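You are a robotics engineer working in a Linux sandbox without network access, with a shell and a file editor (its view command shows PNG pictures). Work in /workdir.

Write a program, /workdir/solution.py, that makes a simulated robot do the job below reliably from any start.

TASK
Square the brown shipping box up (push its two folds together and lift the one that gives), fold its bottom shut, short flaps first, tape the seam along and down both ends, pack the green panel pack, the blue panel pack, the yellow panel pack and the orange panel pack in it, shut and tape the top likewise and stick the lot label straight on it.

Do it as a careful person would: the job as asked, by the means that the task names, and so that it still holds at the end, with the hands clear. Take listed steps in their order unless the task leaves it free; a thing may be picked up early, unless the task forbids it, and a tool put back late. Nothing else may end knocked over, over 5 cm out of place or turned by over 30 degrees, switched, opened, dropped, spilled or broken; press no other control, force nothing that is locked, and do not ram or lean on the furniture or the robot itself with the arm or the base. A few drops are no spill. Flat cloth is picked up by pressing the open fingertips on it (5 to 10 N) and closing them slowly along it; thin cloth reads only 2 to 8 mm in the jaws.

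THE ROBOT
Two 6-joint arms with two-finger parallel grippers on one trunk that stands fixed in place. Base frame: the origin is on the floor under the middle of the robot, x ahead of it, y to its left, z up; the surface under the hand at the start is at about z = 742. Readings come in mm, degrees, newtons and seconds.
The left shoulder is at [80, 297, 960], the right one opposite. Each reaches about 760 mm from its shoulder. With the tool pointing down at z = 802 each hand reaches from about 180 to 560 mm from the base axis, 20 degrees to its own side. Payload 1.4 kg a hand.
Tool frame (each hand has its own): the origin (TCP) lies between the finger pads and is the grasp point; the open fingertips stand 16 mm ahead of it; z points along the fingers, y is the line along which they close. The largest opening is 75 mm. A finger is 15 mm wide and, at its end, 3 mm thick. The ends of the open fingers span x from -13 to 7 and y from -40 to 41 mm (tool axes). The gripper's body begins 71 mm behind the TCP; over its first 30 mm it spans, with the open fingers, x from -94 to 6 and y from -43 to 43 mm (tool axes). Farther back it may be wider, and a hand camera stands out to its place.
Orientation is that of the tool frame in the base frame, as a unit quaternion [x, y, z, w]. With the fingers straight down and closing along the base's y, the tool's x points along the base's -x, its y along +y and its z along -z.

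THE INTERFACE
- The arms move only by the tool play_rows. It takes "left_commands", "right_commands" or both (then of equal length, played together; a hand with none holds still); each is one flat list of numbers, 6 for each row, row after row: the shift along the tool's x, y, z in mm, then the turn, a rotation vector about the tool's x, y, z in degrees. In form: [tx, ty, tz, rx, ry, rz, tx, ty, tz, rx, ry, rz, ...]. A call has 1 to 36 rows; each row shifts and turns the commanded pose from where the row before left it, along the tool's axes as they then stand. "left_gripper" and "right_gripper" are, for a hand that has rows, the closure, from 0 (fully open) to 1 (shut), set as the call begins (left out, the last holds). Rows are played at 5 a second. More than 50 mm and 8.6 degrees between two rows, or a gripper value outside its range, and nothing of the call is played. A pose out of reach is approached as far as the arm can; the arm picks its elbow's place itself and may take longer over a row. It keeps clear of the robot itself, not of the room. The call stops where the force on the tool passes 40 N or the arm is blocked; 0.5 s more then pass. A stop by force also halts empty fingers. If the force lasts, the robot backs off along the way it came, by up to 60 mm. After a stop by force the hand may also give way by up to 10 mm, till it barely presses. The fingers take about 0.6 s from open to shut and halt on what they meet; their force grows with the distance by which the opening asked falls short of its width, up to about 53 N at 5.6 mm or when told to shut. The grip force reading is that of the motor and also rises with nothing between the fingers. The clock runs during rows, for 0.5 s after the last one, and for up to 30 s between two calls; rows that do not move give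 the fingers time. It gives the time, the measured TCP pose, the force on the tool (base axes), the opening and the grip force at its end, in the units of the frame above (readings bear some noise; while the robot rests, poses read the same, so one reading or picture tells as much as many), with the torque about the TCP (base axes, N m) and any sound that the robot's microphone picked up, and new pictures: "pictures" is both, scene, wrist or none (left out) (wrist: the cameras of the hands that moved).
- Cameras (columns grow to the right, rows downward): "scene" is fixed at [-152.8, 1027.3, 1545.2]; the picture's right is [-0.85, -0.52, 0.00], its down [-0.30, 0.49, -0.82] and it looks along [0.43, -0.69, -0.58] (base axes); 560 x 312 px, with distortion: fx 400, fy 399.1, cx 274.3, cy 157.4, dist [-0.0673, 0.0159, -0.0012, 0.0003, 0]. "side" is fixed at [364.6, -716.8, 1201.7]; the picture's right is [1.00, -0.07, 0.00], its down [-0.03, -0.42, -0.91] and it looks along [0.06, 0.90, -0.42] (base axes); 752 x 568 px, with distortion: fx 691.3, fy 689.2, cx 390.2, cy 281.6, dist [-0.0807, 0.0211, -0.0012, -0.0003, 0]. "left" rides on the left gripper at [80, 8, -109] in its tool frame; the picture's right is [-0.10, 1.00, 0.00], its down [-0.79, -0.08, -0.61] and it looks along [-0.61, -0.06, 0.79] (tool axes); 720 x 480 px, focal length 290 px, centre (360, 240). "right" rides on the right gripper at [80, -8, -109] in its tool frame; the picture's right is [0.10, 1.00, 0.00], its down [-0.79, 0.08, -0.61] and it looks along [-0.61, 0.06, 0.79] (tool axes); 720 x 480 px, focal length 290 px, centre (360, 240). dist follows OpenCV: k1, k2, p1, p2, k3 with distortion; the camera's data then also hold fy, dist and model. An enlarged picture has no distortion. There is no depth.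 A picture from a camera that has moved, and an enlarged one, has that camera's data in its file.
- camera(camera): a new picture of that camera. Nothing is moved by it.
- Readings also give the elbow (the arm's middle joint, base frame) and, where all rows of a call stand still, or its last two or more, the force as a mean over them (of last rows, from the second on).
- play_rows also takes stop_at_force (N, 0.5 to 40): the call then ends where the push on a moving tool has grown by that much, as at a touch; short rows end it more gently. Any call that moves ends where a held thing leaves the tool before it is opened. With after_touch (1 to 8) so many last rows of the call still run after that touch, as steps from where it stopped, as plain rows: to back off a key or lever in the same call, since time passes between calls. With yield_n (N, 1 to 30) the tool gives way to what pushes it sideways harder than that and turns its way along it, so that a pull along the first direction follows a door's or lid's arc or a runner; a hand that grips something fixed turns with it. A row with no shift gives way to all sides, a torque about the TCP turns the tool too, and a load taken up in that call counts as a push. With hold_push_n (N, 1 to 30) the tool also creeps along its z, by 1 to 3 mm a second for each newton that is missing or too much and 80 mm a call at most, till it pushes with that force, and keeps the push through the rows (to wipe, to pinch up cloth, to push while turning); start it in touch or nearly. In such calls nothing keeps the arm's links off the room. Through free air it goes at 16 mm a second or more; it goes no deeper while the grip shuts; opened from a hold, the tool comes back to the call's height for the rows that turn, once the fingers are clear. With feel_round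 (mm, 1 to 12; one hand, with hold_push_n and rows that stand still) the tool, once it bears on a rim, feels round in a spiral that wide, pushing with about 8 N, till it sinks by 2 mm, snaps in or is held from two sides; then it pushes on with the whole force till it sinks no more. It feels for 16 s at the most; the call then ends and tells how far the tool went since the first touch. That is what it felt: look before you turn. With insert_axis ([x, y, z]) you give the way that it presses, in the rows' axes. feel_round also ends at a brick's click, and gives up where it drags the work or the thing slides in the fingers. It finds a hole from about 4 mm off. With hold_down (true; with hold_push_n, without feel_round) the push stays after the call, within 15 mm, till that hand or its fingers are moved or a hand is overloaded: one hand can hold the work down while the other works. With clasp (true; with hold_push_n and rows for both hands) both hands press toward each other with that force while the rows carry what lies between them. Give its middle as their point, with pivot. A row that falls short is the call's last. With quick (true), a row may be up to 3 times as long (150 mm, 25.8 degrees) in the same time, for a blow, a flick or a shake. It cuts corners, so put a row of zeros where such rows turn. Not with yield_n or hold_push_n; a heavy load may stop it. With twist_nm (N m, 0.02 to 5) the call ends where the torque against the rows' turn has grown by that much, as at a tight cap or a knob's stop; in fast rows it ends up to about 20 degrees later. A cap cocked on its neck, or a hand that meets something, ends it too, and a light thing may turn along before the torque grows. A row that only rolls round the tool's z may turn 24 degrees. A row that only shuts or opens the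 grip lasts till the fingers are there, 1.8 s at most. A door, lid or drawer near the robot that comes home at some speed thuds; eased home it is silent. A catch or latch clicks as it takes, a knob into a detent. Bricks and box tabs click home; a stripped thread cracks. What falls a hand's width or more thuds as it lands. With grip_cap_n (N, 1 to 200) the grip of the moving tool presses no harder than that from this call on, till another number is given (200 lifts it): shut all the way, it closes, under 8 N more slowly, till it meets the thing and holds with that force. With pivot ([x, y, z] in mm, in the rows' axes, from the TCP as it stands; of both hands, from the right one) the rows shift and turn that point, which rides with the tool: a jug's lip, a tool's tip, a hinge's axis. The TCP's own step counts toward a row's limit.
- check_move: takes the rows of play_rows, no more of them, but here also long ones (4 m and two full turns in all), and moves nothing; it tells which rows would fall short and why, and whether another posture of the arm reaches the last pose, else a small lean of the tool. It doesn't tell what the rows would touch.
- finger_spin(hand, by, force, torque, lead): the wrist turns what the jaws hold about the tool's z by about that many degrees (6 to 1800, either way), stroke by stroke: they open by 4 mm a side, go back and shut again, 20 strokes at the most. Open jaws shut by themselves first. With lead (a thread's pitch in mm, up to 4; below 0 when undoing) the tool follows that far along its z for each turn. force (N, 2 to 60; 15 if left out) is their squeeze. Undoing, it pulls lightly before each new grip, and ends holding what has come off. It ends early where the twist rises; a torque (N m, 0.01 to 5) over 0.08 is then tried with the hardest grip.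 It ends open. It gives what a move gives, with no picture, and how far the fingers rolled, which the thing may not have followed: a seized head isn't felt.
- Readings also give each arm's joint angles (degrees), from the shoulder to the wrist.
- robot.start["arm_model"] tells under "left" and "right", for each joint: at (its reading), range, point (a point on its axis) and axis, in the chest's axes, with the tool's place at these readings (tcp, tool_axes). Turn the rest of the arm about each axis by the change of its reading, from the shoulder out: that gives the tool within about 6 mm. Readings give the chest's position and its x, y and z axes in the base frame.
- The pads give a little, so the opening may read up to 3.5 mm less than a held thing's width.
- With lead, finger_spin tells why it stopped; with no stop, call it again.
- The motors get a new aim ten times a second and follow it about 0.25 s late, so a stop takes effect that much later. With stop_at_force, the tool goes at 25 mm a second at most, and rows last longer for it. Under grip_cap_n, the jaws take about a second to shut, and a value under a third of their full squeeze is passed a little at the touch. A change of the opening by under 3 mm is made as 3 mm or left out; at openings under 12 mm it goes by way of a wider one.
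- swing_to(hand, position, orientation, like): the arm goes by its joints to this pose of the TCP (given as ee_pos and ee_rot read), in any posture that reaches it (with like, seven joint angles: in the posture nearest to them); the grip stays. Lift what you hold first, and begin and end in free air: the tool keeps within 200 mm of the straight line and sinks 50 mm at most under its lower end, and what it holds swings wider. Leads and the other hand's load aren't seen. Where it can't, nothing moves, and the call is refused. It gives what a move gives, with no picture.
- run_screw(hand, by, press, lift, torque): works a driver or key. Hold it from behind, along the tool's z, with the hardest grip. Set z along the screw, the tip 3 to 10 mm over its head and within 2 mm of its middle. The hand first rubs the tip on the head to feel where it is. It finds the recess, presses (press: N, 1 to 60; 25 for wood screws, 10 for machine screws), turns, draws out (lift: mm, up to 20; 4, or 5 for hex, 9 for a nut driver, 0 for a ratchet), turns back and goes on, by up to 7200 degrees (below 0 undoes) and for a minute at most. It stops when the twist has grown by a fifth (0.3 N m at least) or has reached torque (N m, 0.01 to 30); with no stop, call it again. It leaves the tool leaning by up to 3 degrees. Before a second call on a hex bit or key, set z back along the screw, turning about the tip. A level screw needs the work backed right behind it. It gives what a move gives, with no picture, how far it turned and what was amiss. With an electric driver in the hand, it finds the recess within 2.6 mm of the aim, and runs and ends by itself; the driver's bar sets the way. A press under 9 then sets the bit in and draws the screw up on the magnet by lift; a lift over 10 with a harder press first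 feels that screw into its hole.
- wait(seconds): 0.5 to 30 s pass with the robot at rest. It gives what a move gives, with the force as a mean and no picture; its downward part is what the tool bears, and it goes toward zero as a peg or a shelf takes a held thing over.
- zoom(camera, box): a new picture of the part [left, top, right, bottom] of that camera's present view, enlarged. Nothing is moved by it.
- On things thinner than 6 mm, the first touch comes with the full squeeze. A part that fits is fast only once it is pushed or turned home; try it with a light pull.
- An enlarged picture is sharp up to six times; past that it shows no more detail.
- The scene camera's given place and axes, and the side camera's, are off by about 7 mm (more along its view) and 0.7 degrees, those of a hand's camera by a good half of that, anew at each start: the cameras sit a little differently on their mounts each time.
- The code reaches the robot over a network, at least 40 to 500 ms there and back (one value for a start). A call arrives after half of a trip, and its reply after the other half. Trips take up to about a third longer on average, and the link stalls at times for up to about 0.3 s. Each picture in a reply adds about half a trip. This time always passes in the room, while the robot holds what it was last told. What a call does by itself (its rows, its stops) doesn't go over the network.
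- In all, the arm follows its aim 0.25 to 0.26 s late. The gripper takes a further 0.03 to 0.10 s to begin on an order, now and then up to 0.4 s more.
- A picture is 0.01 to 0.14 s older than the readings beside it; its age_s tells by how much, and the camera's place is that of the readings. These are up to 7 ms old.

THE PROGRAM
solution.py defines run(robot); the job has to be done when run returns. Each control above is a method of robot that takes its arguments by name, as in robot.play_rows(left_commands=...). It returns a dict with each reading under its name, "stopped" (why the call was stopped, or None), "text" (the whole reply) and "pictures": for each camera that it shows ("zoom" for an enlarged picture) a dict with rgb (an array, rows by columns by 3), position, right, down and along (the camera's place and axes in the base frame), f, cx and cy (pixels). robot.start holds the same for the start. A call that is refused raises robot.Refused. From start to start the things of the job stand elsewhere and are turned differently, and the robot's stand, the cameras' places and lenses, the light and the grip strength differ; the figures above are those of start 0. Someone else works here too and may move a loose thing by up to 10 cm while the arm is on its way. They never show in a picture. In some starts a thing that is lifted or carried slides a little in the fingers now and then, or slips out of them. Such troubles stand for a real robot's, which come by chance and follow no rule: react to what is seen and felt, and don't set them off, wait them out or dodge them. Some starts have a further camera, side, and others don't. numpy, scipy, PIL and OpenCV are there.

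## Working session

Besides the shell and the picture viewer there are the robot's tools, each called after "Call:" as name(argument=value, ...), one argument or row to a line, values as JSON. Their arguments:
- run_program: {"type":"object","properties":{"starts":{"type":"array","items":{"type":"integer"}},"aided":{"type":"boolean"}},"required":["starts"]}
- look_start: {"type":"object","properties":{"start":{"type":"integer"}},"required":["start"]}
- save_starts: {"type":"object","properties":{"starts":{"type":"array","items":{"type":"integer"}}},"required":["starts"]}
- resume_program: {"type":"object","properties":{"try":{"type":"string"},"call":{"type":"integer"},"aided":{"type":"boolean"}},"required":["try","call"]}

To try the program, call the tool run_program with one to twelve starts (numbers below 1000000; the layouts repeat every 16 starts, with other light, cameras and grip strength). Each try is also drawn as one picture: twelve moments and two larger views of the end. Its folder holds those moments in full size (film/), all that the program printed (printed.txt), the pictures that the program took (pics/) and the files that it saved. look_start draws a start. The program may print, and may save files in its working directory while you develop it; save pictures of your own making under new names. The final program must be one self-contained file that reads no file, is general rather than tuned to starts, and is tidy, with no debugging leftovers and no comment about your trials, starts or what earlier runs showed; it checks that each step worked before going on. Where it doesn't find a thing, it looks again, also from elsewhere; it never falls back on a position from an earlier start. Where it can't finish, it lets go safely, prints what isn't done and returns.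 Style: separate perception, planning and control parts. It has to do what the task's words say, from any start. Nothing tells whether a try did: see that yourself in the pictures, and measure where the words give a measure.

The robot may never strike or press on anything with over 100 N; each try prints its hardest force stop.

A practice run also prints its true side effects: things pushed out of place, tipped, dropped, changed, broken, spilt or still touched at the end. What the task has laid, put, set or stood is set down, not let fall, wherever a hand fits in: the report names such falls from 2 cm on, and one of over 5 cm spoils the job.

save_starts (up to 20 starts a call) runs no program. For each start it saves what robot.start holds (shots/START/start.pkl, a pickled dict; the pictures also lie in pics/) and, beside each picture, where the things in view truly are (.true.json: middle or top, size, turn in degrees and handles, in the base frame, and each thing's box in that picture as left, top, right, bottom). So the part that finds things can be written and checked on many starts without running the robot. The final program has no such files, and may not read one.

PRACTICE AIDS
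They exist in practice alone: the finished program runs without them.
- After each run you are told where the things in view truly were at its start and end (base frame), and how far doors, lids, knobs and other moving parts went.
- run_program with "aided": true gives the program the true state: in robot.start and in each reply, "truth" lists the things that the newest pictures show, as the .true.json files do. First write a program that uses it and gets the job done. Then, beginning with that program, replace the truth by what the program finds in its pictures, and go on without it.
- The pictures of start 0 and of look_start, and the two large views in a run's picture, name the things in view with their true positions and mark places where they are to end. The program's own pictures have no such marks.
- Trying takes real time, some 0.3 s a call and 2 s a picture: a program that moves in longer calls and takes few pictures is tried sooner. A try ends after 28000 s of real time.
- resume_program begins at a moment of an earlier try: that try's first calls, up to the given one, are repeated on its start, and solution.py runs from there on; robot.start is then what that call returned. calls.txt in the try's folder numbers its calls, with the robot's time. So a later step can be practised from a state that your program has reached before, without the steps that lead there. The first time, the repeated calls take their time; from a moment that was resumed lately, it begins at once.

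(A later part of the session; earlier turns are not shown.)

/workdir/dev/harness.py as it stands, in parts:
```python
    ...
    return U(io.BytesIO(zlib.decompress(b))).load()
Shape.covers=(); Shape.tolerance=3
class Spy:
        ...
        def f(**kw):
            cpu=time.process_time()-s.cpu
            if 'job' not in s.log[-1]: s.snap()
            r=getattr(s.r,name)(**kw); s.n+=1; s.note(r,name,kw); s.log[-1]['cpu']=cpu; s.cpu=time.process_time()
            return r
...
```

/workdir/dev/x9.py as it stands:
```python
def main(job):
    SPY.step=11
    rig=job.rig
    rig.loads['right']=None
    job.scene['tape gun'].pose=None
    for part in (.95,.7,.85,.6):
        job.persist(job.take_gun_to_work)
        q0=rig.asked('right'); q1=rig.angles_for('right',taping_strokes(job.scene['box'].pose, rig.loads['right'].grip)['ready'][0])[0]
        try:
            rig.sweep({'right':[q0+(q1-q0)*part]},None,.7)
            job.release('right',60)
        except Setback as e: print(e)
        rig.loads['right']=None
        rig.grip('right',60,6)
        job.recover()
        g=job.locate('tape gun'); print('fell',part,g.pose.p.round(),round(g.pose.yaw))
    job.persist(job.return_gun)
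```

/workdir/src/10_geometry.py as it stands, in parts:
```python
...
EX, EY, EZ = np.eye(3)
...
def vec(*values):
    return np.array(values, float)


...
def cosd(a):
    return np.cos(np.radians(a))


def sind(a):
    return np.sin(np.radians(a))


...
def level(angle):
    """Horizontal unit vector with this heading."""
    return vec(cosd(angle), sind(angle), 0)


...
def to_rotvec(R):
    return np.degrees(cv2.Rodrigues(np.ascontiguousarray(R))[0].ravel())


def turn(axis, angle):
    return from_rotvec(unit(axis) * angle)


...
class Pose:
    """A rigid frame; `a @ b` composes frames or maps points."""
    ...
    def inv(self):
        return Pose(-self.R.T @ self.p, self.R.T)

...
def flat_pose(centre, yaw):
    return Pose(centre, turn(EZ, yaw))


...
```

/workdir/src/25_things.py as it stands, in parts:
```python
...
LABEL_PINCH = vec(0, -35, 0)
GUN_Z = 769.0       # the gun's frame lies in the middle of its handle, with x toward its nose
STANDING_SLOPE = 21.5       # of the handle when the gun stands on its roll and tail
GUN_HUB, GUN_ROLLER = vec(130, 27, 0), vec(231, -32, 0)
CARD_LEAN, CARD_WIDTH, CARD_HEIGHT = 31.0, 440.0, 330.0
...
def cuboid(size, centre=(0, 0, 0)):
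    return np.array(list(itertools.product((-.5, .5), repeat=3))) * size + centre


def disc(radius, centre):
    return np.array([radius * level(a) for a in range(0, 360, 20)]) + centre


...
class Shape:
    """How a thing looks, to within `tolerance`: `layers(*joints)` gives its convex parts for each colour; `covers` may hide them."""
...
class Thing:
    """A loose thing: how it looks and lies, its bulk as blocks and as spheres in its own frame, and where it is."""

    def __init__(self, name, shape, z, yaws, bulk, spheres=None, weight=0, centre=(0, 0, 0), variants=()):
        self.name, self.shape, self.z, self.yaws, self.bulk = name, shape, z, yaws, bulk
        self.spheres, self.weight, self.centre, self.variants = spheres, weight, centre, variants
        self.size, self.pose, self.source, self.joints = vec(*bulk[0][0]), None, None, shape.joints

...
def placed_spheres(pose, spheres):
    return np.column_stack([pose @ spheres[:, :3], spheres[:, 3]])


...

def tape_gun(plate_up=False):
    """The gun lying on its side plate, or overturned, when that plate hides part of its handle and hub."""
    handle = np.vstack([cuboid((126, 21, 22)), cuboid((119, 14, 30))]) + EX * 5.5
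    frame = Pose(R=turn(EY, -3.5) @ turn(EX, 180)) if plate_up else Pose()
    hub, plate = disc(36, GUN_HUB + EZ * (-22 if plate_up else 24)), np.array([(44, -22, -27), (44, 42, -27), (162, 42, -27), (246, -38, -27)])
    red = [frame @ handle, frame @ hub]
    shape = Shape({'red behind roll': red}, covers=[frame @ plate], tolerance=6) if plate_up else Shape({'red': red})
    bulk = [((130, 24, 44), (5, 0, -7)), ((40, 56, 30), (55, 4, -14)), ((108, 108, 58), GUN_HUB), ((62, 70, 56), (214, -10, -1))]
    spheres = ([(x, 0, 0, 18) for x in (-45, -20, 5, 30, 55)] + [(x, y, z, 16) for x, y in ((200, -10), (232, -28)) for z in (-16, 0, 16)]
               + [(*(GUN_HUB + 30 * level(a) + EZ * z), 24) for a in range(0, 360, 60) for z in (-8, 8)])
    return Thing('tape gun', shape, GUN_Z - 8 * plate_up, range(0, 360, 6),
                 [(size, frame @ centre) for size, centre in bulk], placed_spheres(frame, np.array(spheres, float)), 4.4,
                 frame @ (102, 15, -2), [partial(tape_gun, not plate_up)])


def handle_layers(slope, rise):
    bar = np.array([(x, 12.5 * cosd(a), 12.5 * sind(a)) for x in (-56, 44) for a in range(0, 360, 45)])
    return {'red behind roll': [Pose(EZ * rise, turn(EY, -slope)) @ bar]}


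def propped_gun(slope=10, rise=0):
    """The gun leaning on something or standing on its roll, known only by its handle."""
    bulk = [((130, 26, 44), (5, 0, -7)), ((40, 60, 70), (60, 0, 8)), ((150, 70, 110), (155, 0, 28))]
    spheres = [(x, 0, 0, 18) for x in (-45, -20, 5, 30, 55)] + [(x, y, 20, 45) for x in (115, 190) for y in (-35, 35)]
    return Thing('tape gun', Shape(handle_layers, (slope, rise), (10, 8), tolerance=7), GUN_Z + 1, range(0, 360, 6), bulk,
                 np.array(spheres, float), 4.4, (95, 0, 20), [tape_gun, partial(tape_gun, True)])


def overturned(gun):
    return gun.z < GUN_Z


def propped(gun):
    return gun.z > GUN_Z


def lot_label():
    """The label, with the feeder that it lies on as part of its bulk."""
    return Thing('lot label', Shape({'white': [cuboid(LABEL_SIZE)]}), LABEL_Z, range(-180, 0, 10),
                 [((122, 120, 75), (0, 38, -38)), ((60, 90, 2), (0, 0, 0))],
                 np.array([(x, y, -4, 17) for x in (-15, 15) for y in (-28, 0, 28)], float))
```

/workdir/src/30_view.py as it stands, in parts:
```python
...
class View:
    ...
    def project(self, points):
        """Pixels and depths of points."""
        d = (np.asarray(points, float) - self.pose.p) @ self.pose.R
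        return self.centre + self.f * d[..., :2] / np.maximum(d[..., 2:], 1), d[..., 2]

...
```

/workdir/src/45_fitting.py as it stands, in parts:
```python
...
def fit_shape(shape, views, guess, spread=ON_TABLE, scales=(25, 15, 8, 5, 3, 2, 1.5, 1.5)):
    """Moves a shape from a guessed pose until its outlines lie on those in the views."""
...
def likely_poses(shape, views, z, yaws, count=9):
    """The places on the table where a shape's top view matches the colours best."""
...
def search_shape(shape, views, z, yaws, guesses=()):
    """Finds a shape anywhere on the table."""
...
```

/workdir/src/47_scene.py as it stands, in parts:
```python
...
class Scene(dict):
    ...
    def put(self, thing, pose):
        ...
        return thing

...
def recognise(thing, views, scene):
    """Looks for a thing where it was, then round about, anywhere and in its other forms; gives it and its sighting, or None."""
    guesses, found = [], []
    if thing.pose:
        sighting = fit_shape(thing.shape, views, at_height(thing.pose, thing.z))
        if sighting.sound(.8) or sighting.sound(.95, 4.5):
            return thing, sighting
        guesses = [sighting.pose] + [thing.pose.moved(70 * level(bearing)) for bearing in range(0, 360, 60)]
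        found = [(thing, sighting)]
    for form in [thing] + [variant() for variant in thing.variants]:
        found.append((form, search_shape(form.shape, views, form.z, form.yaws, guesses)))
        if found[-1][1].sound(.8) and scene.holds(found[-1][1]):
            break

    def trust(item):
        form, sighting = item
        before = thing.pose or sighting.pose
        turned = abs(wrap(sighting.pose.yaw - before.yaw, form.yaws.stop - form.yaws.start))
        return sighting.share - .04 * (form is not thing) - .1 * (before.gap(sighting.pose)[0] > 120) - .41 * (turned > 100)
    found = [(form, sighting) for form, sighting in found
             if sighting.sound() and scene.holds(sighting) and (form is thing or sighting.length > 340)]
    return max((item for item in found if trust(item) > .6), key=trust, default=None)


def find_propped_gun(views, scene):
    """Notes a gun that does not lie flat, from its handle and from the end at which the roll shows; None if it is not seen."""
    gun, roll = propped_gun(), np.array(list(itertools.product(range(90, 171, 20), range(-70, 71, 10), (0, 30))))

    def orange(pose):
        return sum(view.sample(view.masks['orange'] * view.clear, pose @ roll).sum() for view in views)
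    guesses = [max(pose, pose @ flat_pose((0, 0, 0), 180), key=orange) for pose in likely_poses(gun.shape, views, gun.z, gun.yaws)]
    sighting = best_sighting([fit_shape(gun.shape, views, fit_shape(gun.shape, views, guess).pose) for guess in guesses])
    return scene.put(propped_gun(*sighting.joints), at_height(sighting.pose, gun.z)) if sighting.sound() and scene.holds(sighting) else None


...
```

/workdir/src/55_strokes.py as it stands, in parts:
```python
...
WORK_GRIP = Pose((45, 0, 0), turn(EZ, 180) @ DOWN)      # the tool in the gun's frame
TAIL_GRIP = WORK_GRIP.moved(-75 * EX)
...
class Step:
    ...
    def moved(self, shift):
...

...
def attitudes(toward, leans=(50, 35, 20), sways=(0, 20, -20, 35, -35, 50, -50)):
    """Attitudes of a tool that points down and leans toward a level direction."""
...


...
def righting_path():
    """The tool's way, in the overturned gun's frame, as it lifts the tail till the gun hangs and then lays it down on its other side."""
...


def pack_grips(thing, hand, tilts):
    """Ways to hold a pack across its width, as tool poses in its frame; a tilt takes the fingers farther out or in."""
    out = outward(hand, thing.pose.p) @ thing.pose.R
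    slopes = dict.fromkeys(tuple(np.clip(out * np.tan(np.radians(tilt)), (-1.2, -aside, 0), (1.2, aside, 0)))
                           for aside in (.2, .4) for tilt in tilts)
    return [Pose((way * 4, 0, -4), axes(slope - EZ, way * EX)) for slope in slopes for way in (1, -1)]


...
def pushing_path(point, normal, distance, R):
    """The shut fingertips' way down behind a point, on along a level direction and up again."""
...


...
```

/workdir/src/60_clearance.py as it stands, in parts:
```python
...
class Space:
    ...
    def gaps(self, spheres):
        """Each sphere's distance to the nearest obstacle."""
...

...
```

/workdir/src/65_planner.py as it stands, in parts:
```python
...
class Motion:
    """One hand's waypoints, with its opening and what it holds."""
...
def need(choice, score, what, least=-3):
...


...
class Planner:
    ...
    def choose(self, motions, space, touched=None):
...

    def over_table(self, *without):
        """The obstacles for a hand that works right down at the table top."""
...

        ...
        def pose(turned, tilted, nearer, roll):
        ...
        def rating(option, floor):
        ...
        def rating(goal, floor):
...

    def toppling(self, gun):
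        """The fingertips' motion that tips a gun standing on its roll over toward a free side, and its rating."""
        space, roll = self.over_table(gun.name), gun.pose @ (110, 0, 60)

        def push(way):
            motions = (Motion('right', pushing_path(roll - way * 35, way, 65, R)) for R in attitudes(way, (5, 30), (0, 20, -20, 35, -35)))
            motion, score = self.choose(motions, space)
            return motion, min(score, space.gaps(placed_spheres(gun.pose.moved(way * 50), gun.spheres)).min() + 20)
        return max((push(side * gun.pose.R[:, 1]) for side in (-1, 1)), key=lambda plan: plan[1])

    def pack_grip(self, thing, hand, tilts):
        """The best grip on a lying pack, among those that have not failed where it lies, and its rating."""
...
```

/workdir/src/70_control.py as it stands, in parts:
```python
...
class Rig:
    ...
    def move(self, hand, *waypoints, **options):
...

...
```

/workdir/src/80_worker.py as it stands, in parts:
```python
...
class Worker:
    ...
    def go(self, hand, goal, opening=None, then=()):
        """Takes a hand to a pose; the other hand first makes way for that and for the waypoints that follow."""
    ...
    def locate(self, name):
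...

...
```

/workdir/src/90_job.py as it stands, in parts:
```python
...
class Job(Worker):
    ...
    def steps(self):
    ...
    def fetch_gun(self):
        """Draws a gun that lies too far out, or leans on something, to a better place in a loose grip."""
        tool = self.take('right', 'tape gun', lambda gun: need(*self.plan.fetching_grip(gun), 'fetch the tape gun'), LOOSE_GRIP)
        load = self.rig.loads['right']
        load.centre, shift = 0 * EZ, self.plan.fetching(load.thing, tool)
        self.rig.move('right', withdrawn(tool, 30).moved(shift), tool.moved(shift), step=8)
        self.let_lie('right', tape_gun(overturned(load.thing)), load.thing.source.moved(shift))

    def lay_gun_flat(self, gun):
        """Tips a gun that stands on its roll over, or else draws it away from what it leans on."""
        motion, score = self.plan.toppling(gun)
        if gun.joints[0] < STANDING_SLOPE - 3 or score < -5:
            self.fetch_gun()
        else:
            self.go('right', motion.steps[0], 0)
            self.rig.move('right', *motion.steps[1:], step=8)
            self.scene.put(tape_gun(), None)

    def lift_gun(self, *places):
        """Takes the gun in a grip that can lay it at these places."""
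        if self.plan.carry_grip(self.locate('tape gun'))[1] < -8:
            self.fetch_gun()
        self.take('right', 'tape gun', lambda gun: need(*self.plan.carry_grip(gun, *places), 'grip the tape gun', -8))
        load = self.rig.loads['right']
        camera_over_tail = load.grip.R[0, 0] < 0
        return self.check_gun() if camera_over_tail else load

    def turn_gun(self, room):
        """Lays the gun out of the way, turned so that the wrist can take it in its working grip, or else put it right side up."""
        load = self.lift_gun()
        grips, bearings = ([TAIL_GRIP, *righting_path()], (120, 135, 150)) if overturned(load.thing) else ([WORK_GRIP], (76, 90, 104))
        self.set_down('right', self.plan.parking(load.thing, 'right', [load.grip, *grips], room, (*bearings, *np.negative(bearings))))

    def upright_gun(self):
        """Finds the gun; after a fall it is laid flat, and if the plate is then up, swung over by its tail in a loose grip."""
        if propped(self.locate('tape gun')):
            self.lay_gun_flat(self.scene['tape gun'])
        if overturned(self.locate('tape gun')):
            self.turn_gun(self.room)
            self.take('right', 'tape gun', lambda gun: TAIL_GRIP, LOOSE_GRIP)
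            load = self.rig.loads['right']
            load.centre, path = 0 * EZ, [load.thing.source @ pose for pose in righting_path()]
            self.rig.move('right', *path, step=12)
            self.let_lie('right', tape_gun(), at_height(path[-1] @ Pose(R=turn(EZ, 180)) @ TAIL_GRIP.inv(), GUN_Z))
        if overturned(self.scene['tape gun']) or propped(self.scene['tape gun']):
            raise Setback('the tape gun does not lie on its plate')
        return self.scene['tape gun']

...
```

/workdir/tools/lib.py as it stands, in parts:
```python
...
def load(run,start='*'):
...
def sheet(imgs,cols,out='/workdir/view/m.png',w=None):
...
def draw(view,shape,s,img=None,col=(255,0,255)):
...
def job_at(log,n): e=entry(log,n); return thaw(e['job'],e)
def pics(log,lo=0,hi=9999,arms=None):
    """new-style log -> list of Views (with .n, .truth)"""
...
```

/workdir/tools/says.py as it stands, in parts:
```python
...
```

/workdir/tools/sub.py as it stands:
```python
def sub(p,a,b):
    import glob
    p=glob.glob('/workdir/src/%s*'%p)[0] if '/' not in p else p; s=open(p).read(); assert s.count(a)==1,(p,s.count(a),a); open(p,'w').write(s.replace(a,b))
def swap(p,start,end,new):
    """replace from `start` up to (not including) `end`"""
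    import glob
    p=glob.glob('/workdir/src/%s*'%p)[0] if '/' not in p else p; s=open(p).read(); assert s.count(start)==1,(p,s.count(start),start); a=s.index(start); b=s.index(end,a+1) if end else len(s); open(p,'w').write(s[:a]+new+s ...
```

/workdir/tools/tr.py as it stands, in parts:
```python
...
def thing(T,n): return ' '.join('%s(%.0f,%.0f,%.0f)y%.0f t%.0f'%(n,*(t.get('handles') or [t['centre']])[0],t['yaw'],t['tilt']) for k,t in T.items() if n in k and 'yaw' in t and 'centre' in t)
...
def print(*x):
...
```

View /workdir/view/m.png

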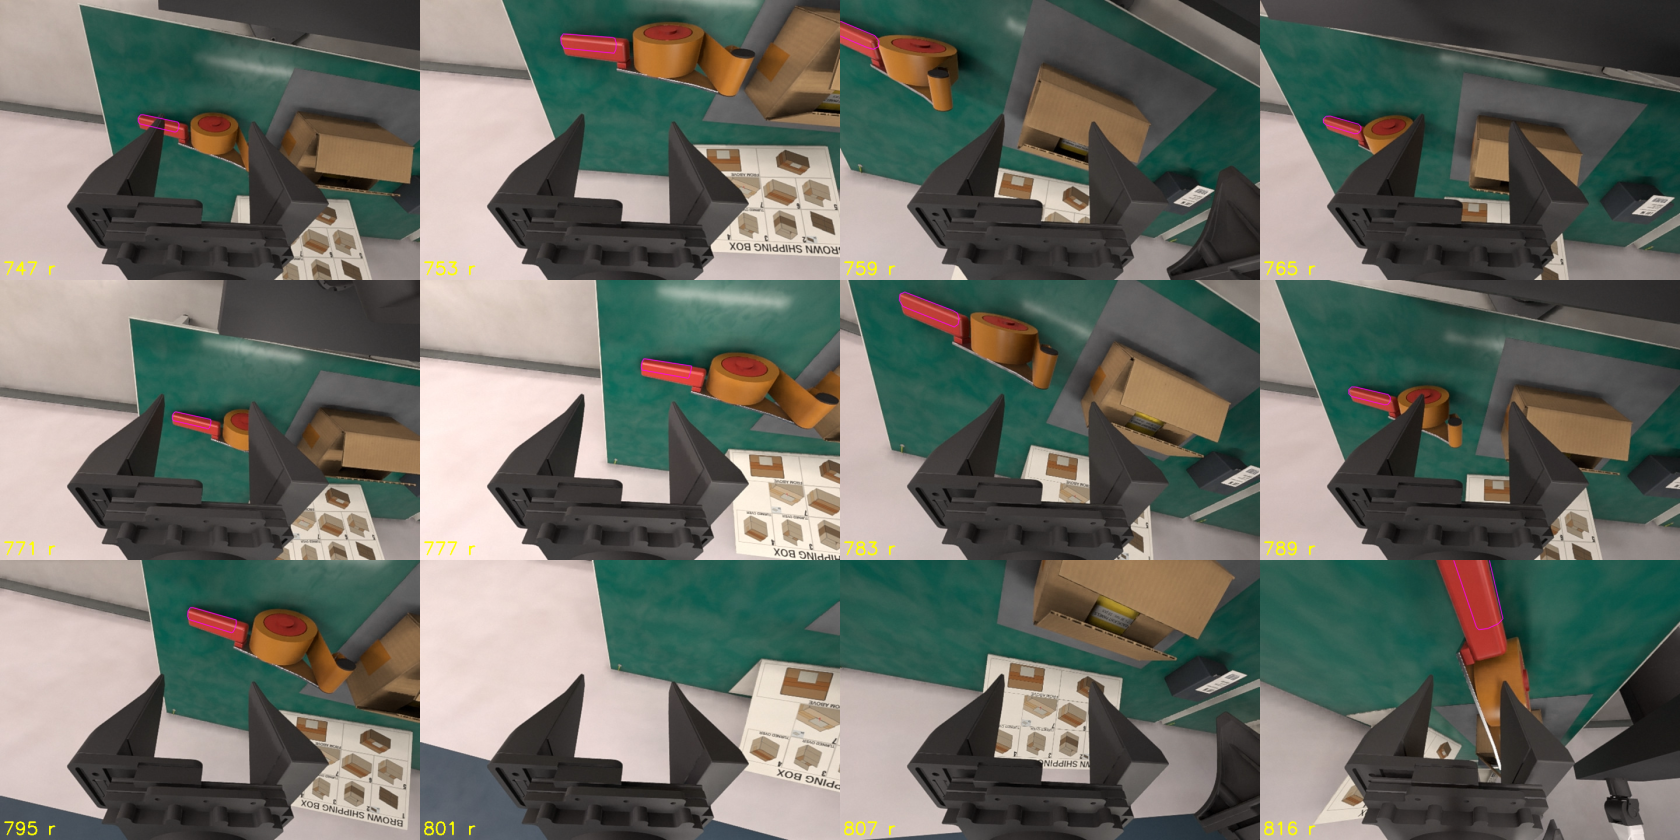

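```bash
cd /workdir && grep -n "overturned\|propped\|tape_gun(\|STANDING_SLOPE\|GUN_Z" src/*.py | grep -v "^src/25\|^src/90" ; cat > /tmp/e.py <<'E'
exec(open('tools/sub.py').read())
sub('25','''GUN_Z = 769.0       # the gun's frame lies in the middle of its handle, with x toward its nose
STANDING_SLOPE = 21.5       # of the handle when the gun stands on its roll and tail
''','''GUN_Z = 769.0       # the gun's frame lies in the middle of its handle, with x toward its nose
GUN_RESTS = {'flat': (0, 0, 0), 'overturned': (180, 3.5, -8), 'standing': (-90, 21.5, 3)}       # the handle's roll, slope and rise
''')
sub('25','''weight=0, centre=(0, 0, 0), variants=()):
        self.name, self.shape, self.z, self.yaws, self.bulk = name, shape, z, yaws, bulk
''','''weight=0, centre=(0, 0, 0), variants=(), rest=None):
        self.name, self.shape, self.z, self.yaws, self.bulk, self.rest = name, shape, z, yaws, bulk, rest
''')
swap('25','def tape_gun(','def handle_layers','''def tape_gun(rest='flat'):
    """The gun lying flat on its side plate, overturned with that plate hiding part of it, or standing on its roll and tail."""
    roll, slope, rise = GUN_RESTS[rest]
    frame = Pose(R=turn(EY, -slope) @ turn(EX, roll))
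    handle = frame @ (np.vstack([cuboid((126, 21, 22)), cuboid((119, 14, 30))]) + EX * 5.5)
    hub = frame @ disc(36, GUN_HUB + EZ * (-22 if rest == 'overturned' else 24))
    plate = frame @ np.array([(44, -22, -27), (44, 42, -27), (162, 42, -27), (246, -38, -27)])
    shape = Shape({'red': [handle, hub]}) if rest == 'flat' else Shape({'red behind roll': [handle, hub]}, covers=[plate], tolerance=6)
    bulk = [((130, 24, 44), (5, 0, -7)), ((40, 56, 30), (55, 4, -14)), ((108, 108, 58), GUN_HUB), ((62, 70, 56), (214, -10, -1))]
    spheres = ([(x, 0, 0, 18) for x in (-45, -20, 5, 30, 55)] + [(x, y, z, 16) for x, y in ((200, -10), (232, -28)) for z in (-16, 0, 16)]
               + [(*(GUN_HUB + 30 * level(a) + EZ * z), 24) for a in range(0, 360, 60) for z in (-8, 8)])
    return Thing('tape gun', shape, GUN_Z + rise, range(0, 360, 6),
                 [(np.abs(turn(EX, roll)) @ size, frame @ centre) for size, centre in bulk], placed_spheres(frame, np.array(spheres, float)),
                 4.4, frame @ (102, 15, -2), [partial(tape_gun, other) for other in GUN_RESTS if other != rest], rest)


''')
swap('25','def propped_gun(','def lot_label','''def leaning_gun(slope=10, rise=0):
    """The gun leaning on something, known only by its handle."""
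    bulk = [((130, 26, 44), (5, 0, -7)), ((40, 60, 70), (60, 0, 8)), ((150, 70, 110), (155, 0, 28))]
    spheres = [(x, 0, 0, 18) for x in (-45, -20, 5, 30, 55)] + [(x, y, 20, 45) for x in (115, 190) for y in (-35, 35)]
    return Thing('tape gun', Shape(handle_layers, (slope, rise), (10, 8), tolerance=7), GUN_Z, range(0, 360, 6), bulk,
                 np.array(spheres, float), 4.4, (95, 0, 20), [partial(tape_gun, rest) for rest in GUN_RESTS], 'leaning')


''')
sub('25','(x, 12.5 * cosd(a), 12.5 * sind(a))','(x, 13.5 * cosd(a), 13.5 * sind(a))')
s=open('src/47_scene.py').read().replace('propped_gun','leaning_gun').replace('a gun that does not lie flat, from','a gun that leans on something, from'); open('src/47_scene.py','w').write(s)
sub('80','find_propped_gun','find_leaning_gun')
swap('65','    def toppling(','    def pack_grip','''    def toppling(self, gun):
        """The fingertips' motion that tips a standing gun over, onto its plate if that side is free, and its rating."""
        space, roll = self.over_table(gun.name), gun.pose @ (110, 0, 58)

        def push(way):
            motions = (Motion('right', pushing_path(roll - way * 35, way, 65, R)) for R in attitudes(way, (5, 30), (0, 20, -20, 35, -35)))
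            motion, score = self.choose(motions, space)
            return motion, min(score, space.gaps(placed_spheres(gun.pose.moved(way * 50), gun.spheres)).min() + 20)
        return max((push(side * gun.pose.R[:, 1]) for side in (-1, 1)), key=lambda plan: min(plan[1], 0))

''')
sub('90',"tape_gun(overturned(load.thing)), load","tape_gun() if load.thing.rest == 'leaning' else load.thing, load")
swap('90','    def lay_gun_flat(','    def lift_gun','''    def topple_gun(self):
        motion = need(*self.plan.toppling(self.scene['tape gun']), 'tip the tape gun over')
        self.go('right', motion.steps[0], 0)
        self.rig.move('right', *motion.steps[1:], step=8)
        self.scene.put(tape_gun(), None)

''')
sub('90',"        grips, bearings = ([TAIL_GRIP, *righting_path()], (120, 135, 150)) if overturned(load.thing) else ([WORK_GRIP], (76, 90, 104))",
"        grips, bearings = ([WORK_GRIP], (76, 90, 104)) if load.thing.rest == 'flat' else ([TAIL_GRIP, *righting_path()], (120, 135, 150))")
sub('90','''        if propped(self.locate('tape gun')):
            self.lay_gun_flat(self.scene['tape gun'])
        if overturned(self.locate('tape gun')):
''','''        if self.locate('tape gun').rest == 'leaning':
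            self.fetch_gun()
        if self.locate('tape gun').rest == 'standing':
            self.topple_gun()
        if self.locate('tape gun').rest == 'overturned':
''')
sub('90',"if overturned(self.scene['tape gun']) or propped(self.scene['tape gun']):","if self.scene['tape gun'].rest != 'flat':")
E
python3 /tmp/e.py; grep -n "overturned(\|propped" src/*.py; grep -n "^def need" -A8 src/*.py; ls tools; ls runs | tail -12
```

```text
src/47_scene.py:14:        super().__init__((thing.name, thing) for thing in (sleeve(spread=0), tape_gun(), lot_label(), *map(pack, PACK_COLOURS)))
src/47_scene.py:85:def find_propped_gun(views, scene):
src/47_scene.py:87:    gun, roll = propped_gun(), np.array(list(itertools.product(range(90, 171, 20), range(-70, 71, 10), (0, 30))))
src/47_scene.py:93:    return scene.put(propped_gun(*sighting.joints), at_height(sighting.pose, gun.z)) if sighting.sound() and scene.holds(sighting) else None
src/55_strokes.py:251:    """Ways to carry the gun by its handle, the most upright first; on an overturned gun the plate leaves room for one way round only."""
src/55_strokes.py:254:            for aside in asides for way in ((-1,) if overturned(gun) else (1, -1)) for slope in slopes]
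src/55_strokes.py:263:    """The tool's way, in the overturned gun's frame, as it lifts the tail till the gun hangs and then lays it down on its other side."""
src/65_planner.py:95:        low = spheres[spheres[:, 2] - spheres[:, 3] < GUN_Z + 45]
src/65_planner.py:311:        room = room[room[:, 2] - room[:, 3] < GUN_Z + 50]
src/80_worker.py:94:            thing = find_propped_gun(further, self.scene)
src/55_strokes.py:254:            for aside in asides for way in ((-1,) if overturned(gun) else (1, -1)) for slope in slopes]
src/65_planner.py:31:def need(choice, score, what, least=-3):
src/65_planner.py-32-    if score < least:
src/65_planner.py-33-        raise Setback('there is no room or reach to ' + what)
src/65_planner.py-34-    return choice
src/65_planner.py-35-
src/65_planner.py-36-
src/65_planner.py-37-def moved_much(before, after, distance=10, angle=6):
src/65_planner.py-38-    return (before.gap(after) > vec(distance, angle)).any()
src/65_planner.py-39-
anchor.py
boxtest.py
displaced.pkl
displaced.py
dry.py
dry_patch.py
dryall.sh
fitkin.py
fitkin2.py
flaptrace.py
fliptest.py
freeing.py
grepsay.py
guns.py
hold.py
jumps.py
kin.py
lab.py
last.sh
layouts.pkl
layouts.py
lf.py
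lib.py
montage.py
ortho.py
packtest.py
packviews.py
plan.py
rolls.py
says.py
sfm.py
slips.py
spots0.pkl
spots1.pkl
sq.py
sq2.py
sub.py
sumup.py
surveys.py
tp.py
tr.py
uplay.py
ws.py
110_start199
110_start200
110_start201
110_start202
110_start203
111_start199
112_start199
113_start193
114_start193
115_start193
116_start193
117_start193
```

```bash
cd /workdir && sed -i "s/((-1,) if overturned(gun) else (1, -1))/((-1,) if gun.rest == 'overturned' else (1, -1))/" src/55_strokes.py && echo "Thing.rest='flat'" >> tools/lib.py && sed -i "s/^Shape.covers=(); Shape.tolerance=3/Shape.covers=(); Shape.tolerance=3; Thing.rest='flat'/" dev/harness.py && cat > tools/fallen.py <<'E'
exec(open('tools/lib.py').read())
propped_gun=leaning_gun
cases=[(117,193,743,766),(117,193,767,790),(117,193,816,817),(116,193,606,629),(116,193,780,803),(116,193,984,1007)]
for r,s in ((111,199),(112,199),(113,193),(114,193),(115,193)):
    log=load(r,s); prev=-99
    for e in log:
        if any('see tape gun' in x for x in e.get('say',e.get('says',[]))) and len(pics(log,e['n']-23,e['n']))>=8 and e['n']-prev>60:
            cases.append((r,s,e['n']-23,e['n'])); prev=e['n']
cur=None
for r,s,lo,hi in cases:
    if cur!=(r,s): log=load(r,s); cur=(r,s); job=job_at(log,hi)
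    vs=pics(log,lo,hi)
    g=[v.truth for v in vs][-1]['red tape gun']
    t0=time.time(); x=recognise(tape_gun(),vs,job.scene)
    print(r,lo,len(vs),g['handles'][0],g['yaw'],g.get('tilt'),end=' ')
    if x: q=x[1]; print(x[0].rest,q.pose.p,round(q.pose.yaw),round(q.share,2),round(q.length),round(q.doubt,1))
    else:
        q=find_leaning_gun(vs,job.scene); print('none',q and (q.pose.p,round(q.pose.yaw),q.joints))
E
grep -n "say" tools/says.py | head -3; python3 tools/fallen.py
```

```text
2:# says.py RUN START from to [thing]: only calls that said something, with the thing's true place
7:    say=[s for s in e['say'] if not s.startswith(('need look','overshoot'))]
8:    if int(sys.argv[3])<=e['n']<=int(sys.argv[4]) and say:Traceback (most recent call last):
  File "/workdir/tools/fallen.py", line 5, in <module>
    log=load(r,s); prev=-99
  File "<string>", line 7, in load
FileNotFoundError: [Errno 2] No such file or directory: '/workdir/runs/114_start193/log.pkl'
```

```bash
cd /workdir && sed -i 's/(114,193),//' tools/fallen.py && python3 tools/fallen.py
```

```text
117 743 8 [394.0, -460.0, 772.0] 95.0 90 none (array([ 397.2, -434.1,  769. ]), 73, array([10.2,  6.8]))
117 767 8 [394.0, -460.0, 772.0] 95.0 90 none (array([ 395.4, -461.7,  769. ]), 83, array([14.8, -4.5]))
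117 816 1 [394.0, -460.0, 772.0] 95.0 90 none None
116 606 8 [620.0, -249.0, 761.0] -133.0 175 overturned [ 603.6 -256.3  760. ] -123 0.88 404 1.9
116 780 8 [653.0, -339.0, 761.0] -172.0 175 overturned [ 646.9 -329.3  760.7] -164 0.92 441 2.7
116 984 8 [611.0, -445.0, 761.0] 142.0 176 overturned [ 607.4 -445.6  762.7] 144 0.92 363 2.2
111 693 8 [664.0, -457.0, 769.0] 115.0 2 flat [ 666.5 -459.6  768.8] 115 0.84 1364 0.7
111 824 8 [587.0, -444.0, 771.0] 105.0 0 flat [ 586.9 -444.3  771.4] 105 0.91 1551 0.6
112 693 8 [664.0, -457.0, 769.0] 115.0 2 flat [ 666.4 -459.3  768.8] 115 0.83 1345 0.7
112 756 8 [604.0, -420.0, 765.0] 85.0 133 overturned [ 608.6 -433.   761.1] 89 0.67 657 1.4
113 488 8 [477.0, -271.0, 769.0] -136.0 0 flat [ 474.1 -272.5  770.8] -136 0.79 2301 0.4
113 554 8 [593.0, -183.0, 772.0] -162.0 90 none (array([ 596.4, -186.4,  769. ]), -162, array([21.7, -1.9]))
115 530 8 [593.0, -183.0, 772.0] -162.0 90 overturned [ 590.5 -186.9  760.7] -153 0.71 366 1.9
115 604 8 [619.0, -249.0, 761.0] -133.0 175 overturned [ 609.9 -239.5  760.4] -128 1.0 449 1.8
115 685 8 [643.0, -289.0, 761.0] -152.0 176 none (array([ 641. , -245.3,  769. ]), 87, array([11.6,  2.2]))
115 746 8 [652.0, -323.0, 761.0] -166.0 175 overturned [ 648.9 -314.9  759.3] -167 0.96 387 2.2
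115 827 8 [651.0, -371.0, 761.0] 176.0 176 none (array([ 660.1, -367.1,  769. ]), 178, array([14.8, -2.6]))
115 903 8 [635.0, -414.0, 761.0] 158.0 174 none (array([ 646. , -417.4,  769. ]), 159, array([12.8, -5.1]))
115 1004 8 [509.0, -415.0, 761.0] -168.0 175 overturned [ 503.4 -411.6  763.1] -159 0.9 1147 1.3
```

```bash
cd /workdir && cat > /tmp/a.py <<'E'
exec(open('tools/lib.py').read())
propped_gun=leaning_gun
def show(s): print(s.pose.p,round(s.pose.yaw),s.joints,round(s.share,2),round(s.length),round(s.doubt,1))
ims=[]
for r,lo,hi,p in ((117,743,790,flat_pose((391,-460,772),95)),(113,554,577,flat_pose((593,-183,772),-162))):
    log=load(r); vs=pics(log,lo,hi)
    gun=tape_gun('standing')
    s=fit_shape(gun.shape,vs,p); show(s)
    s2=fit_shape(gun.shape,vs,p,vec(20,20,20,20,20,20)); show(s2); print(to_rotvec((p.inv()@s2.pose).R) if 'to_rotvec' in globals() else (p.inv()@s2.pose).R)
    for q in likely_poses(gun.shape,vs,gun.z,gun.yaws)[:4]: print('  guess',q.p,round(q.yaw))
    rr=[v for v in vs if v.arm.hand=='right'][:3]
    s.pose=p
    for v in rr:
        im=draw(v,gun.shape,s); c=v.project(p@(80,0,20))[0].astype(int)
        im=cv2.getRectSubPix(im,(300,200),(float(c[0]),float(c[1]))); ims.append(cv2.resize(im,(510,340)))
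sheet(ims,3)
E
python3 /tmp/a.py
```

```text
[ 388.  -461.7  771.7] 95 [] 1.0 1885 0.8
[ 386.2 -461.6  776.3] 95 [] 0.99 1965 1.5
[-5.8 -2.5 -0.3]
  guess [ 372. -448.  772.] -90
  guess [ 384. -416.  772.] -114
  guess [ 364. -376.  772.] 108
  guess [ 356. -328.  772.] 90
[ 590.1 -182.8  771.2] -163 [] 1.0 515 1.5
[ 593.1 -183.1  769.7] -166 [] 1.0 450 3.7
[-4.4 -0.8 -3.6]
  guess [ 496. -220.  772.] -138
  guess [ 468. -232.  772.] 180
  guess [ 524. -204.  772.] -138
  guess [332. -84. 772.] -90
```

View /workdir/view/m.png

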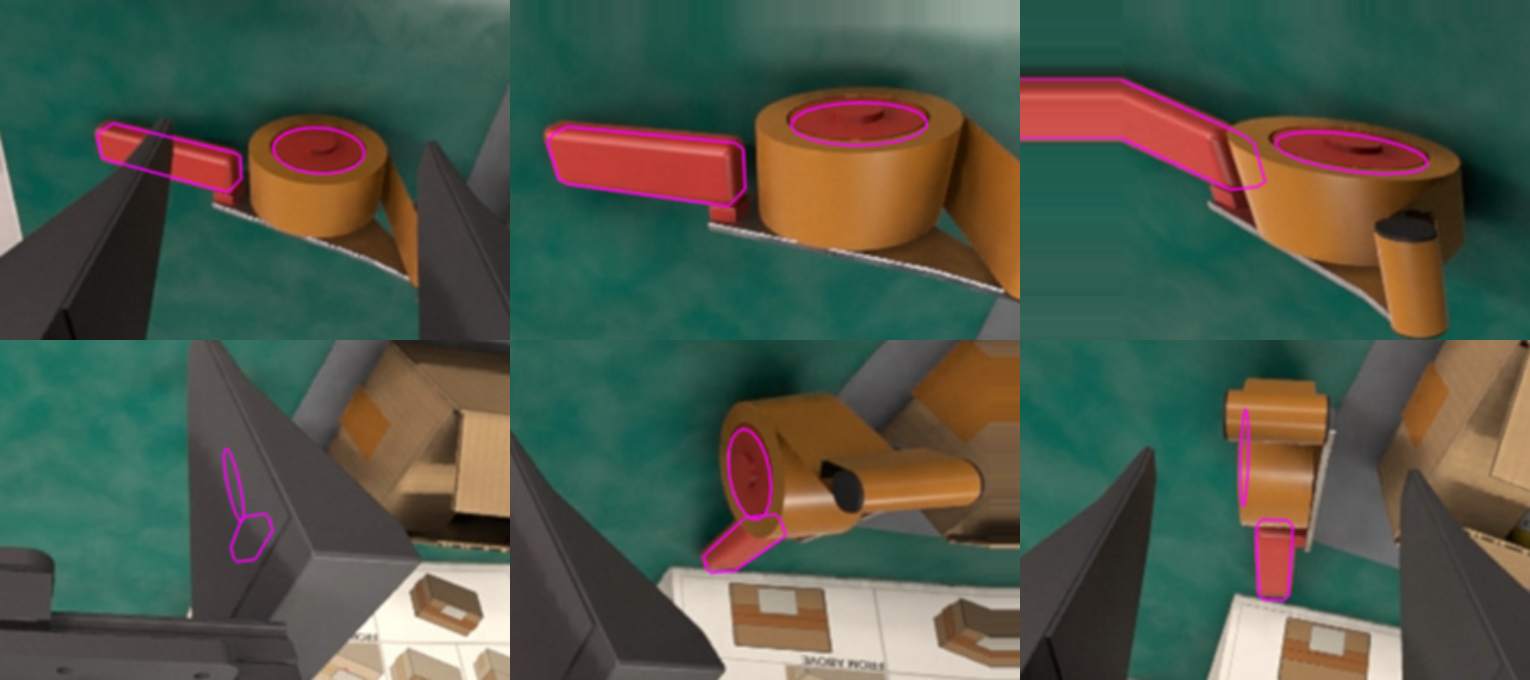

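```bash
cd /workdir && cat > /tmp/e.py <<'E'
exec(open('tools/sub.py').read())
sub('25','''    hub = frame @ disc(36, GUN_HUB + EZ * (-22 if rest == 'overturned' else 24))
''','''    hub, tape = frame @ disc(36, GUN_HUB + EZ * 24), frame @ np.vstack([disc(52, GUN_HUB + EZ * z) for z in (-24, 24)])
''')
sub('25','''    shape = Shape({'red': [handle, hub]}) if rest == 'flat' else Shape({'red behind roll': [handle, hub]}, covers=[plate], tolerance=6)
''','''    shape = (Shape({'red': [handle, hub]}) if rest == 'flat'
             else Shape({'red behind roll': [handle], 'orange': [tape]}, covers=[plate], tolerance=6))
''')
E
python3 /tmp/e.py; python3 tools/fallen.py
```

```text
117 743 8 [394.0, -460.0, 772.0] 95.0 90 standing [ 388.4 -461.9  772.6] 95 0.91 1774 0.6
117 767 8 [394.0, -460.0, 772.0] 95.0 90 standing [ 388.  -461.8  772.1] 95 0.93 1616 0.7
117 816 1 [394.0, -460.0, 772.0] 95.0 90 none None
116 606 8 [620.0, -249.0, 761.0] -133.0 175 overturned [ 608.  -242.5  760.6] -129 0.91 1115 1.3
116 780 8 [653.0, -339.0, 761.0] -172.0 175 overturned [ 648.9 -330.7  760.6] -168 0.88 1085 1.3
116 984 8 [611.0, -445.0, 761.0] 142.0 176 overturned [ 607.3 -444.9  761.9] 143 0.85 1007 1.0
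111 693 8 [664.0, -457.0, 769.0] 115.0 2 flat [ 666.5 -459.6  768.8] 115 0.84 1364 0.7
111 824 8 [587.0, -444.0, 771.0] 105.0 0 flat [ 586.9 -444.3  771.4] 105 0.91 1551 0.6
112 693 8 [664.0, -457.0, 769.0] 115.0 2 flat [ 666.4 -459.3  768.8] 115 0.83 1345 0.7
112 756 8 [604.0, -420.0, 765.0] 85.0 133 none (array([ 594.8, -420.5,  769. ]), 102, array([16.5,  1.1]))
113 488 8 [477.0, -271.0, 769.0] -136.0 0 flat [ 474.1 -272.5  770.8] -136 0.79 2301 0.4
113 554 8 [593.0, -183.0, 772.0] -162.0 90 standing [ 590.2 -183.7  770.7] -162 0.99 974 0.7
115 530 8 [593.0, -183.0, 772.0] -162.0 90 standing [ 588.5 -182.9  771.4] -162 0.9 890 0.8
115 604 8 [619.0, -249.0, 761.0] -133.0 175 overturned [ 607.4 -243.5  760.2] -128 0.92 1130 1.2
115 685 8 [643.0, -289.0, 761.0] -152.0 176 overturned [ 634.2 -279.7  761. ] -147 0.86 1031 1.6
115 746 8 [652.0, -323.0, 761.0] -166.0 175 overturned [ 647.4 -317.9  759.1] -162 0.86 1024 0.9
115 827 8 [651.0, -371.0, 761.0] 176.0 176 overturned [ 647.3 -367.   761.8] 178 0.78 923 0.8
115 903 8 [635.0, -414.0, 761.0] 158.0 174 overturned [ 632.1 -411.8  762.1] 159 0.77 926 1.0
115 1004 8 [509.0, -415.0, 761.0] -168.0 175 overturned [ 504.7 -407.   765. ] -165 0.93 1933 0.5
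```

```bash
cd /workdir && cat > /tmp/a.py <<'E'
exec(open('tools/lib.py').read())
propped_gun=leaning_gun
def rep(x,g):
    print(g['handles'][0],g['yaw'],g.get('tilt'),end=' ')
    if x: q=x[1]; print(x[0].rest,q.pose.p,round(q.pose.yaw),round(q.share,2),round(q.length),round(q.doubt,1))
    else: print('none')
for r,ns in ((116,(1135,1138,1141,1144)),(117,(632,659,662,681,684,700))):
    log=load(r); job=job_at(log,ns[0])
    for n in ns:
        vs=pics(log,n-1,n); g=vs[-1].truth['red tape gun']
        for rest in ('overturned','flat'):
            gun=tape_gun(rest); gun.pose=flat_pose(vec(*g['handles'][0])+(8,-8,0),g['yaw']+8)
            print(r,n,rest,end=' '); rep(recognise(gun,vs,job.scene),g)
for s in range(192,204):
    log=load(110,s); n=[e['n'] for e in log if any('see tape gun' in x for x in e['say'])][0]
    vs=pics(log,n-24,n)[-8:]; g=[v.truth['red tape gun'] for v in vs if 'red tape gun' in v.truth][-1]
    print(s,[round(search_shape(f.shape,vs,f.z,f.yaws).share,2) for f in map(tape_gun,GUN_RESTS)])
E
python3 /tmp/a.py
```

```text
116 1135 overturned [545.0, -484.0, 761.0] 112.0 175 overturned [ 541.  -481.   761.1] 112 1.0 256 1.5
116 1135 flat [545.0, -484.0, 761.0] 112.0 175 none
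116 1138 overturned [543.0, -484.0, 761.0] 111.0 175 overturned [ 542. -490.  761.] 117 1.0 236 2.8
116 1138 flat [543.0, -484.0, 761.0] 111.0 175 flat [ 539.9 -479.6  769.1] 111 0.65 215 1.8
116 1141 overturned [543.0, -484.0, 761.0] 111.0 176 overturned [ 538.9 -488.2  761.2] 111 1.0 238 1.6
116 1141 flat [543.0, -484.0, 761.0] 111.0 176 flat [ 534.3 -481.2  768.7] 110 0.79 242 1.8
116 1144 overturned [542.0, -485.0, 761.0] 110.0 176 overturned [ 537.4 -487.9  761.3] 110 1.0 258 1.6
116 1144 flat [542.0, -485.0, 761.0] 110.0 176 flat [ 532.8 -482.4  768.3] 109 0.83 252 2.0
117 632 overturned [621.0, -251.0, 761.0] -135.0 175 overturned [ 619.9 -250.3  760.9] -135 0.9 203 2.5
117 632 flat [621.0, -251.0, 761.0] -135.0 175 flat [ 614.8 -257.3  768.4] -134 0.74 187 2.8
117 659 overturned [631.0, -265.0, 761.0] -141.0 174 overturned [ 630.8 -264.4  760.9] -141 0.92 169 2.6
117 659 flat [631.0, -265.0, 761.0] -141.0 174 none
117 662 overturned [631.0, -265.0, 761.0] -141.0 175 overturned [ 629.7 -266.   761.2] -141 1.0 162 3.0
117 662 flat [631.0, -265.0, 761.0] -141.0 175 flat [ 624.6 -270.5  768.6] -141 0.75 169 2.5
117 681 overturned [447.0, -342.0, 761.0] -141.0 174 overturned [ 444.9 -340.5  761.1] -141 1.0 127 3.5
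117 681 flat [447.0, -342.0, 761.0] -141.0 174 none
117 684 overturned [446.0, -341.0, 761.0] -142.0 176 overturned [ 445.6 -341.2  761.3] -142 1.0 241 1.6
117 684 flat [446.0, -341.0, 761.0] -142.0 176 flat [ 440.6 -345.4  769.1] -142 1.0 249 1.6
117 700 overturned [320.0, -496.0, 769.0] -6.0 0 overturned [ 317.3 -481.2  760.9] 10 0.76 133 1.5
117 700 flat [320.0, -496.0, 769.0] -6.0 0 flat [ 314.5 -493.4  769.1] -4 1.0 104 3.7
192 [np.float64(0.93), np.float64(0.92), np.float64(0.68)]
193 [np.float64(0.94), np.float64(0.67), np.float64(0.66)]
194 [np.float64(0.91), np.float64(0.7), np.float64(0.57)]
195 [np.float64(0.96), np.float64(0.75), np.float64(0.84)]
196 [np.float64(0.86), np.float64(0.54), np.float64(0.67)]
197 [np.float64(0.92), np.float64(0.66), np.float64(0.4)]
198 [np.float64(0.93), np.float64(0.89), np.float64(0.72)]
199 [np.float64(0.92), np.float64(0.66), np.float64(0.58)]
200 [np.float64(0.93), np.float64(0.8), np.float64(0.74)]
201 [np.float64(0.94), np.float64(0.93), np.float64(0.47)]
202 [np.float64(0.88), np.float64(0.56), np.float64(0.53)]
203 [np.float64(0.94), np.float64(0.68), np.float64(0.54)]
```

```bash
cd /workdir && cat > /tmp/e.py <<'E'
exec(open('tools/sub.py').read())
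sub('47','''if trust(item) > .6), key=trust, default=None)''','''if trust(item) > .6), key=lambda item: trust(item) - .08 * item[0].shape.tolerance, default=None)''')
E
python3 /tmp/e.py; python3 tools/fallen.py | awk '{print $1,$2,$8,$9}' | tr '\n' ';'; grep -n "Shape.covers" -B3 -A3 dev/harness.py; ./build.py 117_193:742 dev/x9.py
```

```text
117 743 90 standing;117 767 90 standing;117 816 90 none;116 606 175 overturned;116 780 175 overturned;116 984 176 overturned;111 693 2 flat;111 824 0 flat;112 693 2 flat;112 756 133 none;113 488 0 flat;113 554 90 standing;115 530 90 standing;115 604 175 overturned;115 685 176 overturned;115 746 175 overturned;115 827 176 overturned;115 903 174 overturned;115 1004 175 overturned;16-    class U(pickle.Unpickler):
17-        def persistent_load(s,n): return spy if n=='<robot>' else reading if n=='<reading>' else None if n=='<view>' else globals()[n]
18-    return U(io.BytesIO(zlib.decompress(b))).load()
19:Shape.covers=(); Shape.tolerance=3; Thing.rest='flat'
20-class Spy:
21-    def __init__(s,robot):
22-        s.r=robot; s.start=robot.start; s.Refused=robot.Refused; s.n=0; s.log=[]; s.truth={}; s.cpu=time.process_time(); s.job=None
resume 117_start193 call 742 step 11
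```

```bash
cd /workdir && python3 - <<'E'
s=open('dev/x9.py').read()
s=s.replace("job.scene['tape gun'].pose=None","job.scene.put(tape_gun(),None); globals()['ATTEMPTS']=4").replace("(.95,.7,.85,.6)","(.7,.85,.6,.5,1)")
open('dev/x9.py','w').write(s)
E
./build.py 117_193:742 dev/x9.py
```

```text
resume 117_start193 call 742 step 11
```

Call:
resume_program(
  try="117_start193",
  call=742,
  aided=true,
)

```text
start 193: the program ran to its end; ended at 1792 s after 245 calls; force stops 0; side effects: none; picture: runs/118_start193/film.png
truly, at the start (base frame, mm): brown shipping box middle [466.0, 70.0, 744.0], turned -109.0 degrees; green panel pack middle [342.0, 334.0, 760.0], turned -118.0 degrees; brown shipping box inside top [424.0, 84.0, 820.0], turned -109.0 degrees; blue panel pack middle [492.0, 295.0, 760.0], turned -14.0 degrees; yellow panel pack middle [259.0, -202.0, 761.0], turned 96.0 degrees; orange panel pack middle [400.0, -230.0, 760.0], turned 170.0 degrees; lot label middle [507.0, 411.0, 815.0], turned -90.0 degrees; brown shipping box back bottom flap middle [333.0, -43.0, 753.0], turned to 0.0 degrees (shut 90.0, open 0.0); brown shipping box right bottom flap middle [325.0, -77.0, 746.0], turned to -0.0 degrees (shut 90.0, open 0.0); brown shipping box back wall middle [417.0, -72.0, 753.0], turned to 178.0 degrees (shut 90.0, open 0.0); brown shipping box front bottom flap middle [382.0, 99.0, 744.0], turned to 0.0 degrees (shut 90.0, open 0.0); brown shipping box left bottom flap middle [398.0, 131.0, 750.0], turned to 0.0 degrees (shut 90.0, open 0.0); brown shipping box back top flap middle [501.0, -101.0, 753.0], turned to 0.0 degrees (shut 90.0, open 0.0); brown shipping box left wall middle [478.0, 103.0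, 750.0], turned to 2.0 degrees (shut 90.0, open 0.0); brown shipping box front top flap middle [550.0, 40.0, 744.0], turned to 0.0 degrees (shut 90.0, open 0.0); brown shipping box left top flap middle [558.0, 75.0, 750.0], turned to 0.0 degrees (shut 90.0, open 0.0)
truly, at the end (base frame, mm): brown shipping box middle [481.0, -14.0, 794.0], turned -92.0 degrees; yellow panel pack middle [436.0, -2.0, 808.0], turned -90.0 degrees; lot label middle [507.0, 411.0, 815.0], turned -90.0 degrees; brown shipping box back top flap middle [358.0, -15.0, 868.0], turned to 53.2 degrees (shut 90.0, open 0.0); brown shipping box right top flap middle [400.0, -88.0, 839.0], turned to 92.7 degrees (shut 90.0, open 0.0); brown shipping box left top flap middle [409.0, 60.0, 842.0], turned to 88.7 degrees (shut 90.0, open 0.0); brown shipping box front top flap middle [453.0, -12.0, 870.0], turned to 49.1 degrees (shut 90.0, open 0.0); brown shipping box right wall middle [400.0, -126.0, 794.0], turned to 87.4 degrees (shut 90.0, open 0.0); brown shipping box back wall middle [328.0, -14.0, 794.0], turned to 92.6 degrees (shut 90.0, open 0.0); brown shipping box left wall middle [409.0, 98.0, 794.0], turned to 87.4 degrees (shut 90.0, open 0.0); red tape gun middle [523.0, -241.0, 789.0], turned 180.0 degrees
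truly, parts that move: brown shipping box back bottom flap turns from 90 (shut) to 0 (open) degrees: 0 at the start, 0 to 90 on the way, 90 at the end; brown shipping box right bottom flap turns from 90 (shut) to 0 (open) degrees: -0 at the start, -0 to 89.7 on the way, 89.7 at the end; brown shipping box back wall turns from 90 (shut) to 0 (open) degrees: 178 at the start, 92.6 to 178 on the way, 92.6 at the end; brown shipping box front bottom flap turns from 90 (shut) to 0 (open) degrees: 0 at the start, 0 to 90 on the way, 90 at the end; brown shipping box left bottom flap turns from 90 (shut) to 0 (open) degrees: 0 at the start, 0 to 89.7 on the way, 89.7 at the end; brown shipping box back top flap turns from 90 (shut) to 0 (open) degrees: 0 at the start, 0 to 53.3 on the way, 53.2 at the end; brown shipping box left wall turns from 90 (shut) to 0 (open) degrees: 2 at the start, 2 to 87.4 on the way, 87.4 at the end; brown shipping box front top flap turns from 90 (shut) to 0 (open) degrees: 0 at the start, 0 to 49.1 on the way, 49.1 at the end
[838] fell 0.7 [ 585. -387.  772.] 132
[984] fell 0.85 [ 614. -246.  769.] -174
[984] Trying again: there is no room or reach to fetch the tape gun.
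[985] Trying again: there is no room or reach to fetch the tape gun.
[986] Trying again: there is no room or reach to fetch the tape gun.
[987] EXC step 11 Setback('there is no room or reach to fetch the tape gun')
[987] ['fetch_gun:2550', 'take:2141', '<lambda>:2550', 'w:2818', 'need:1489']
```

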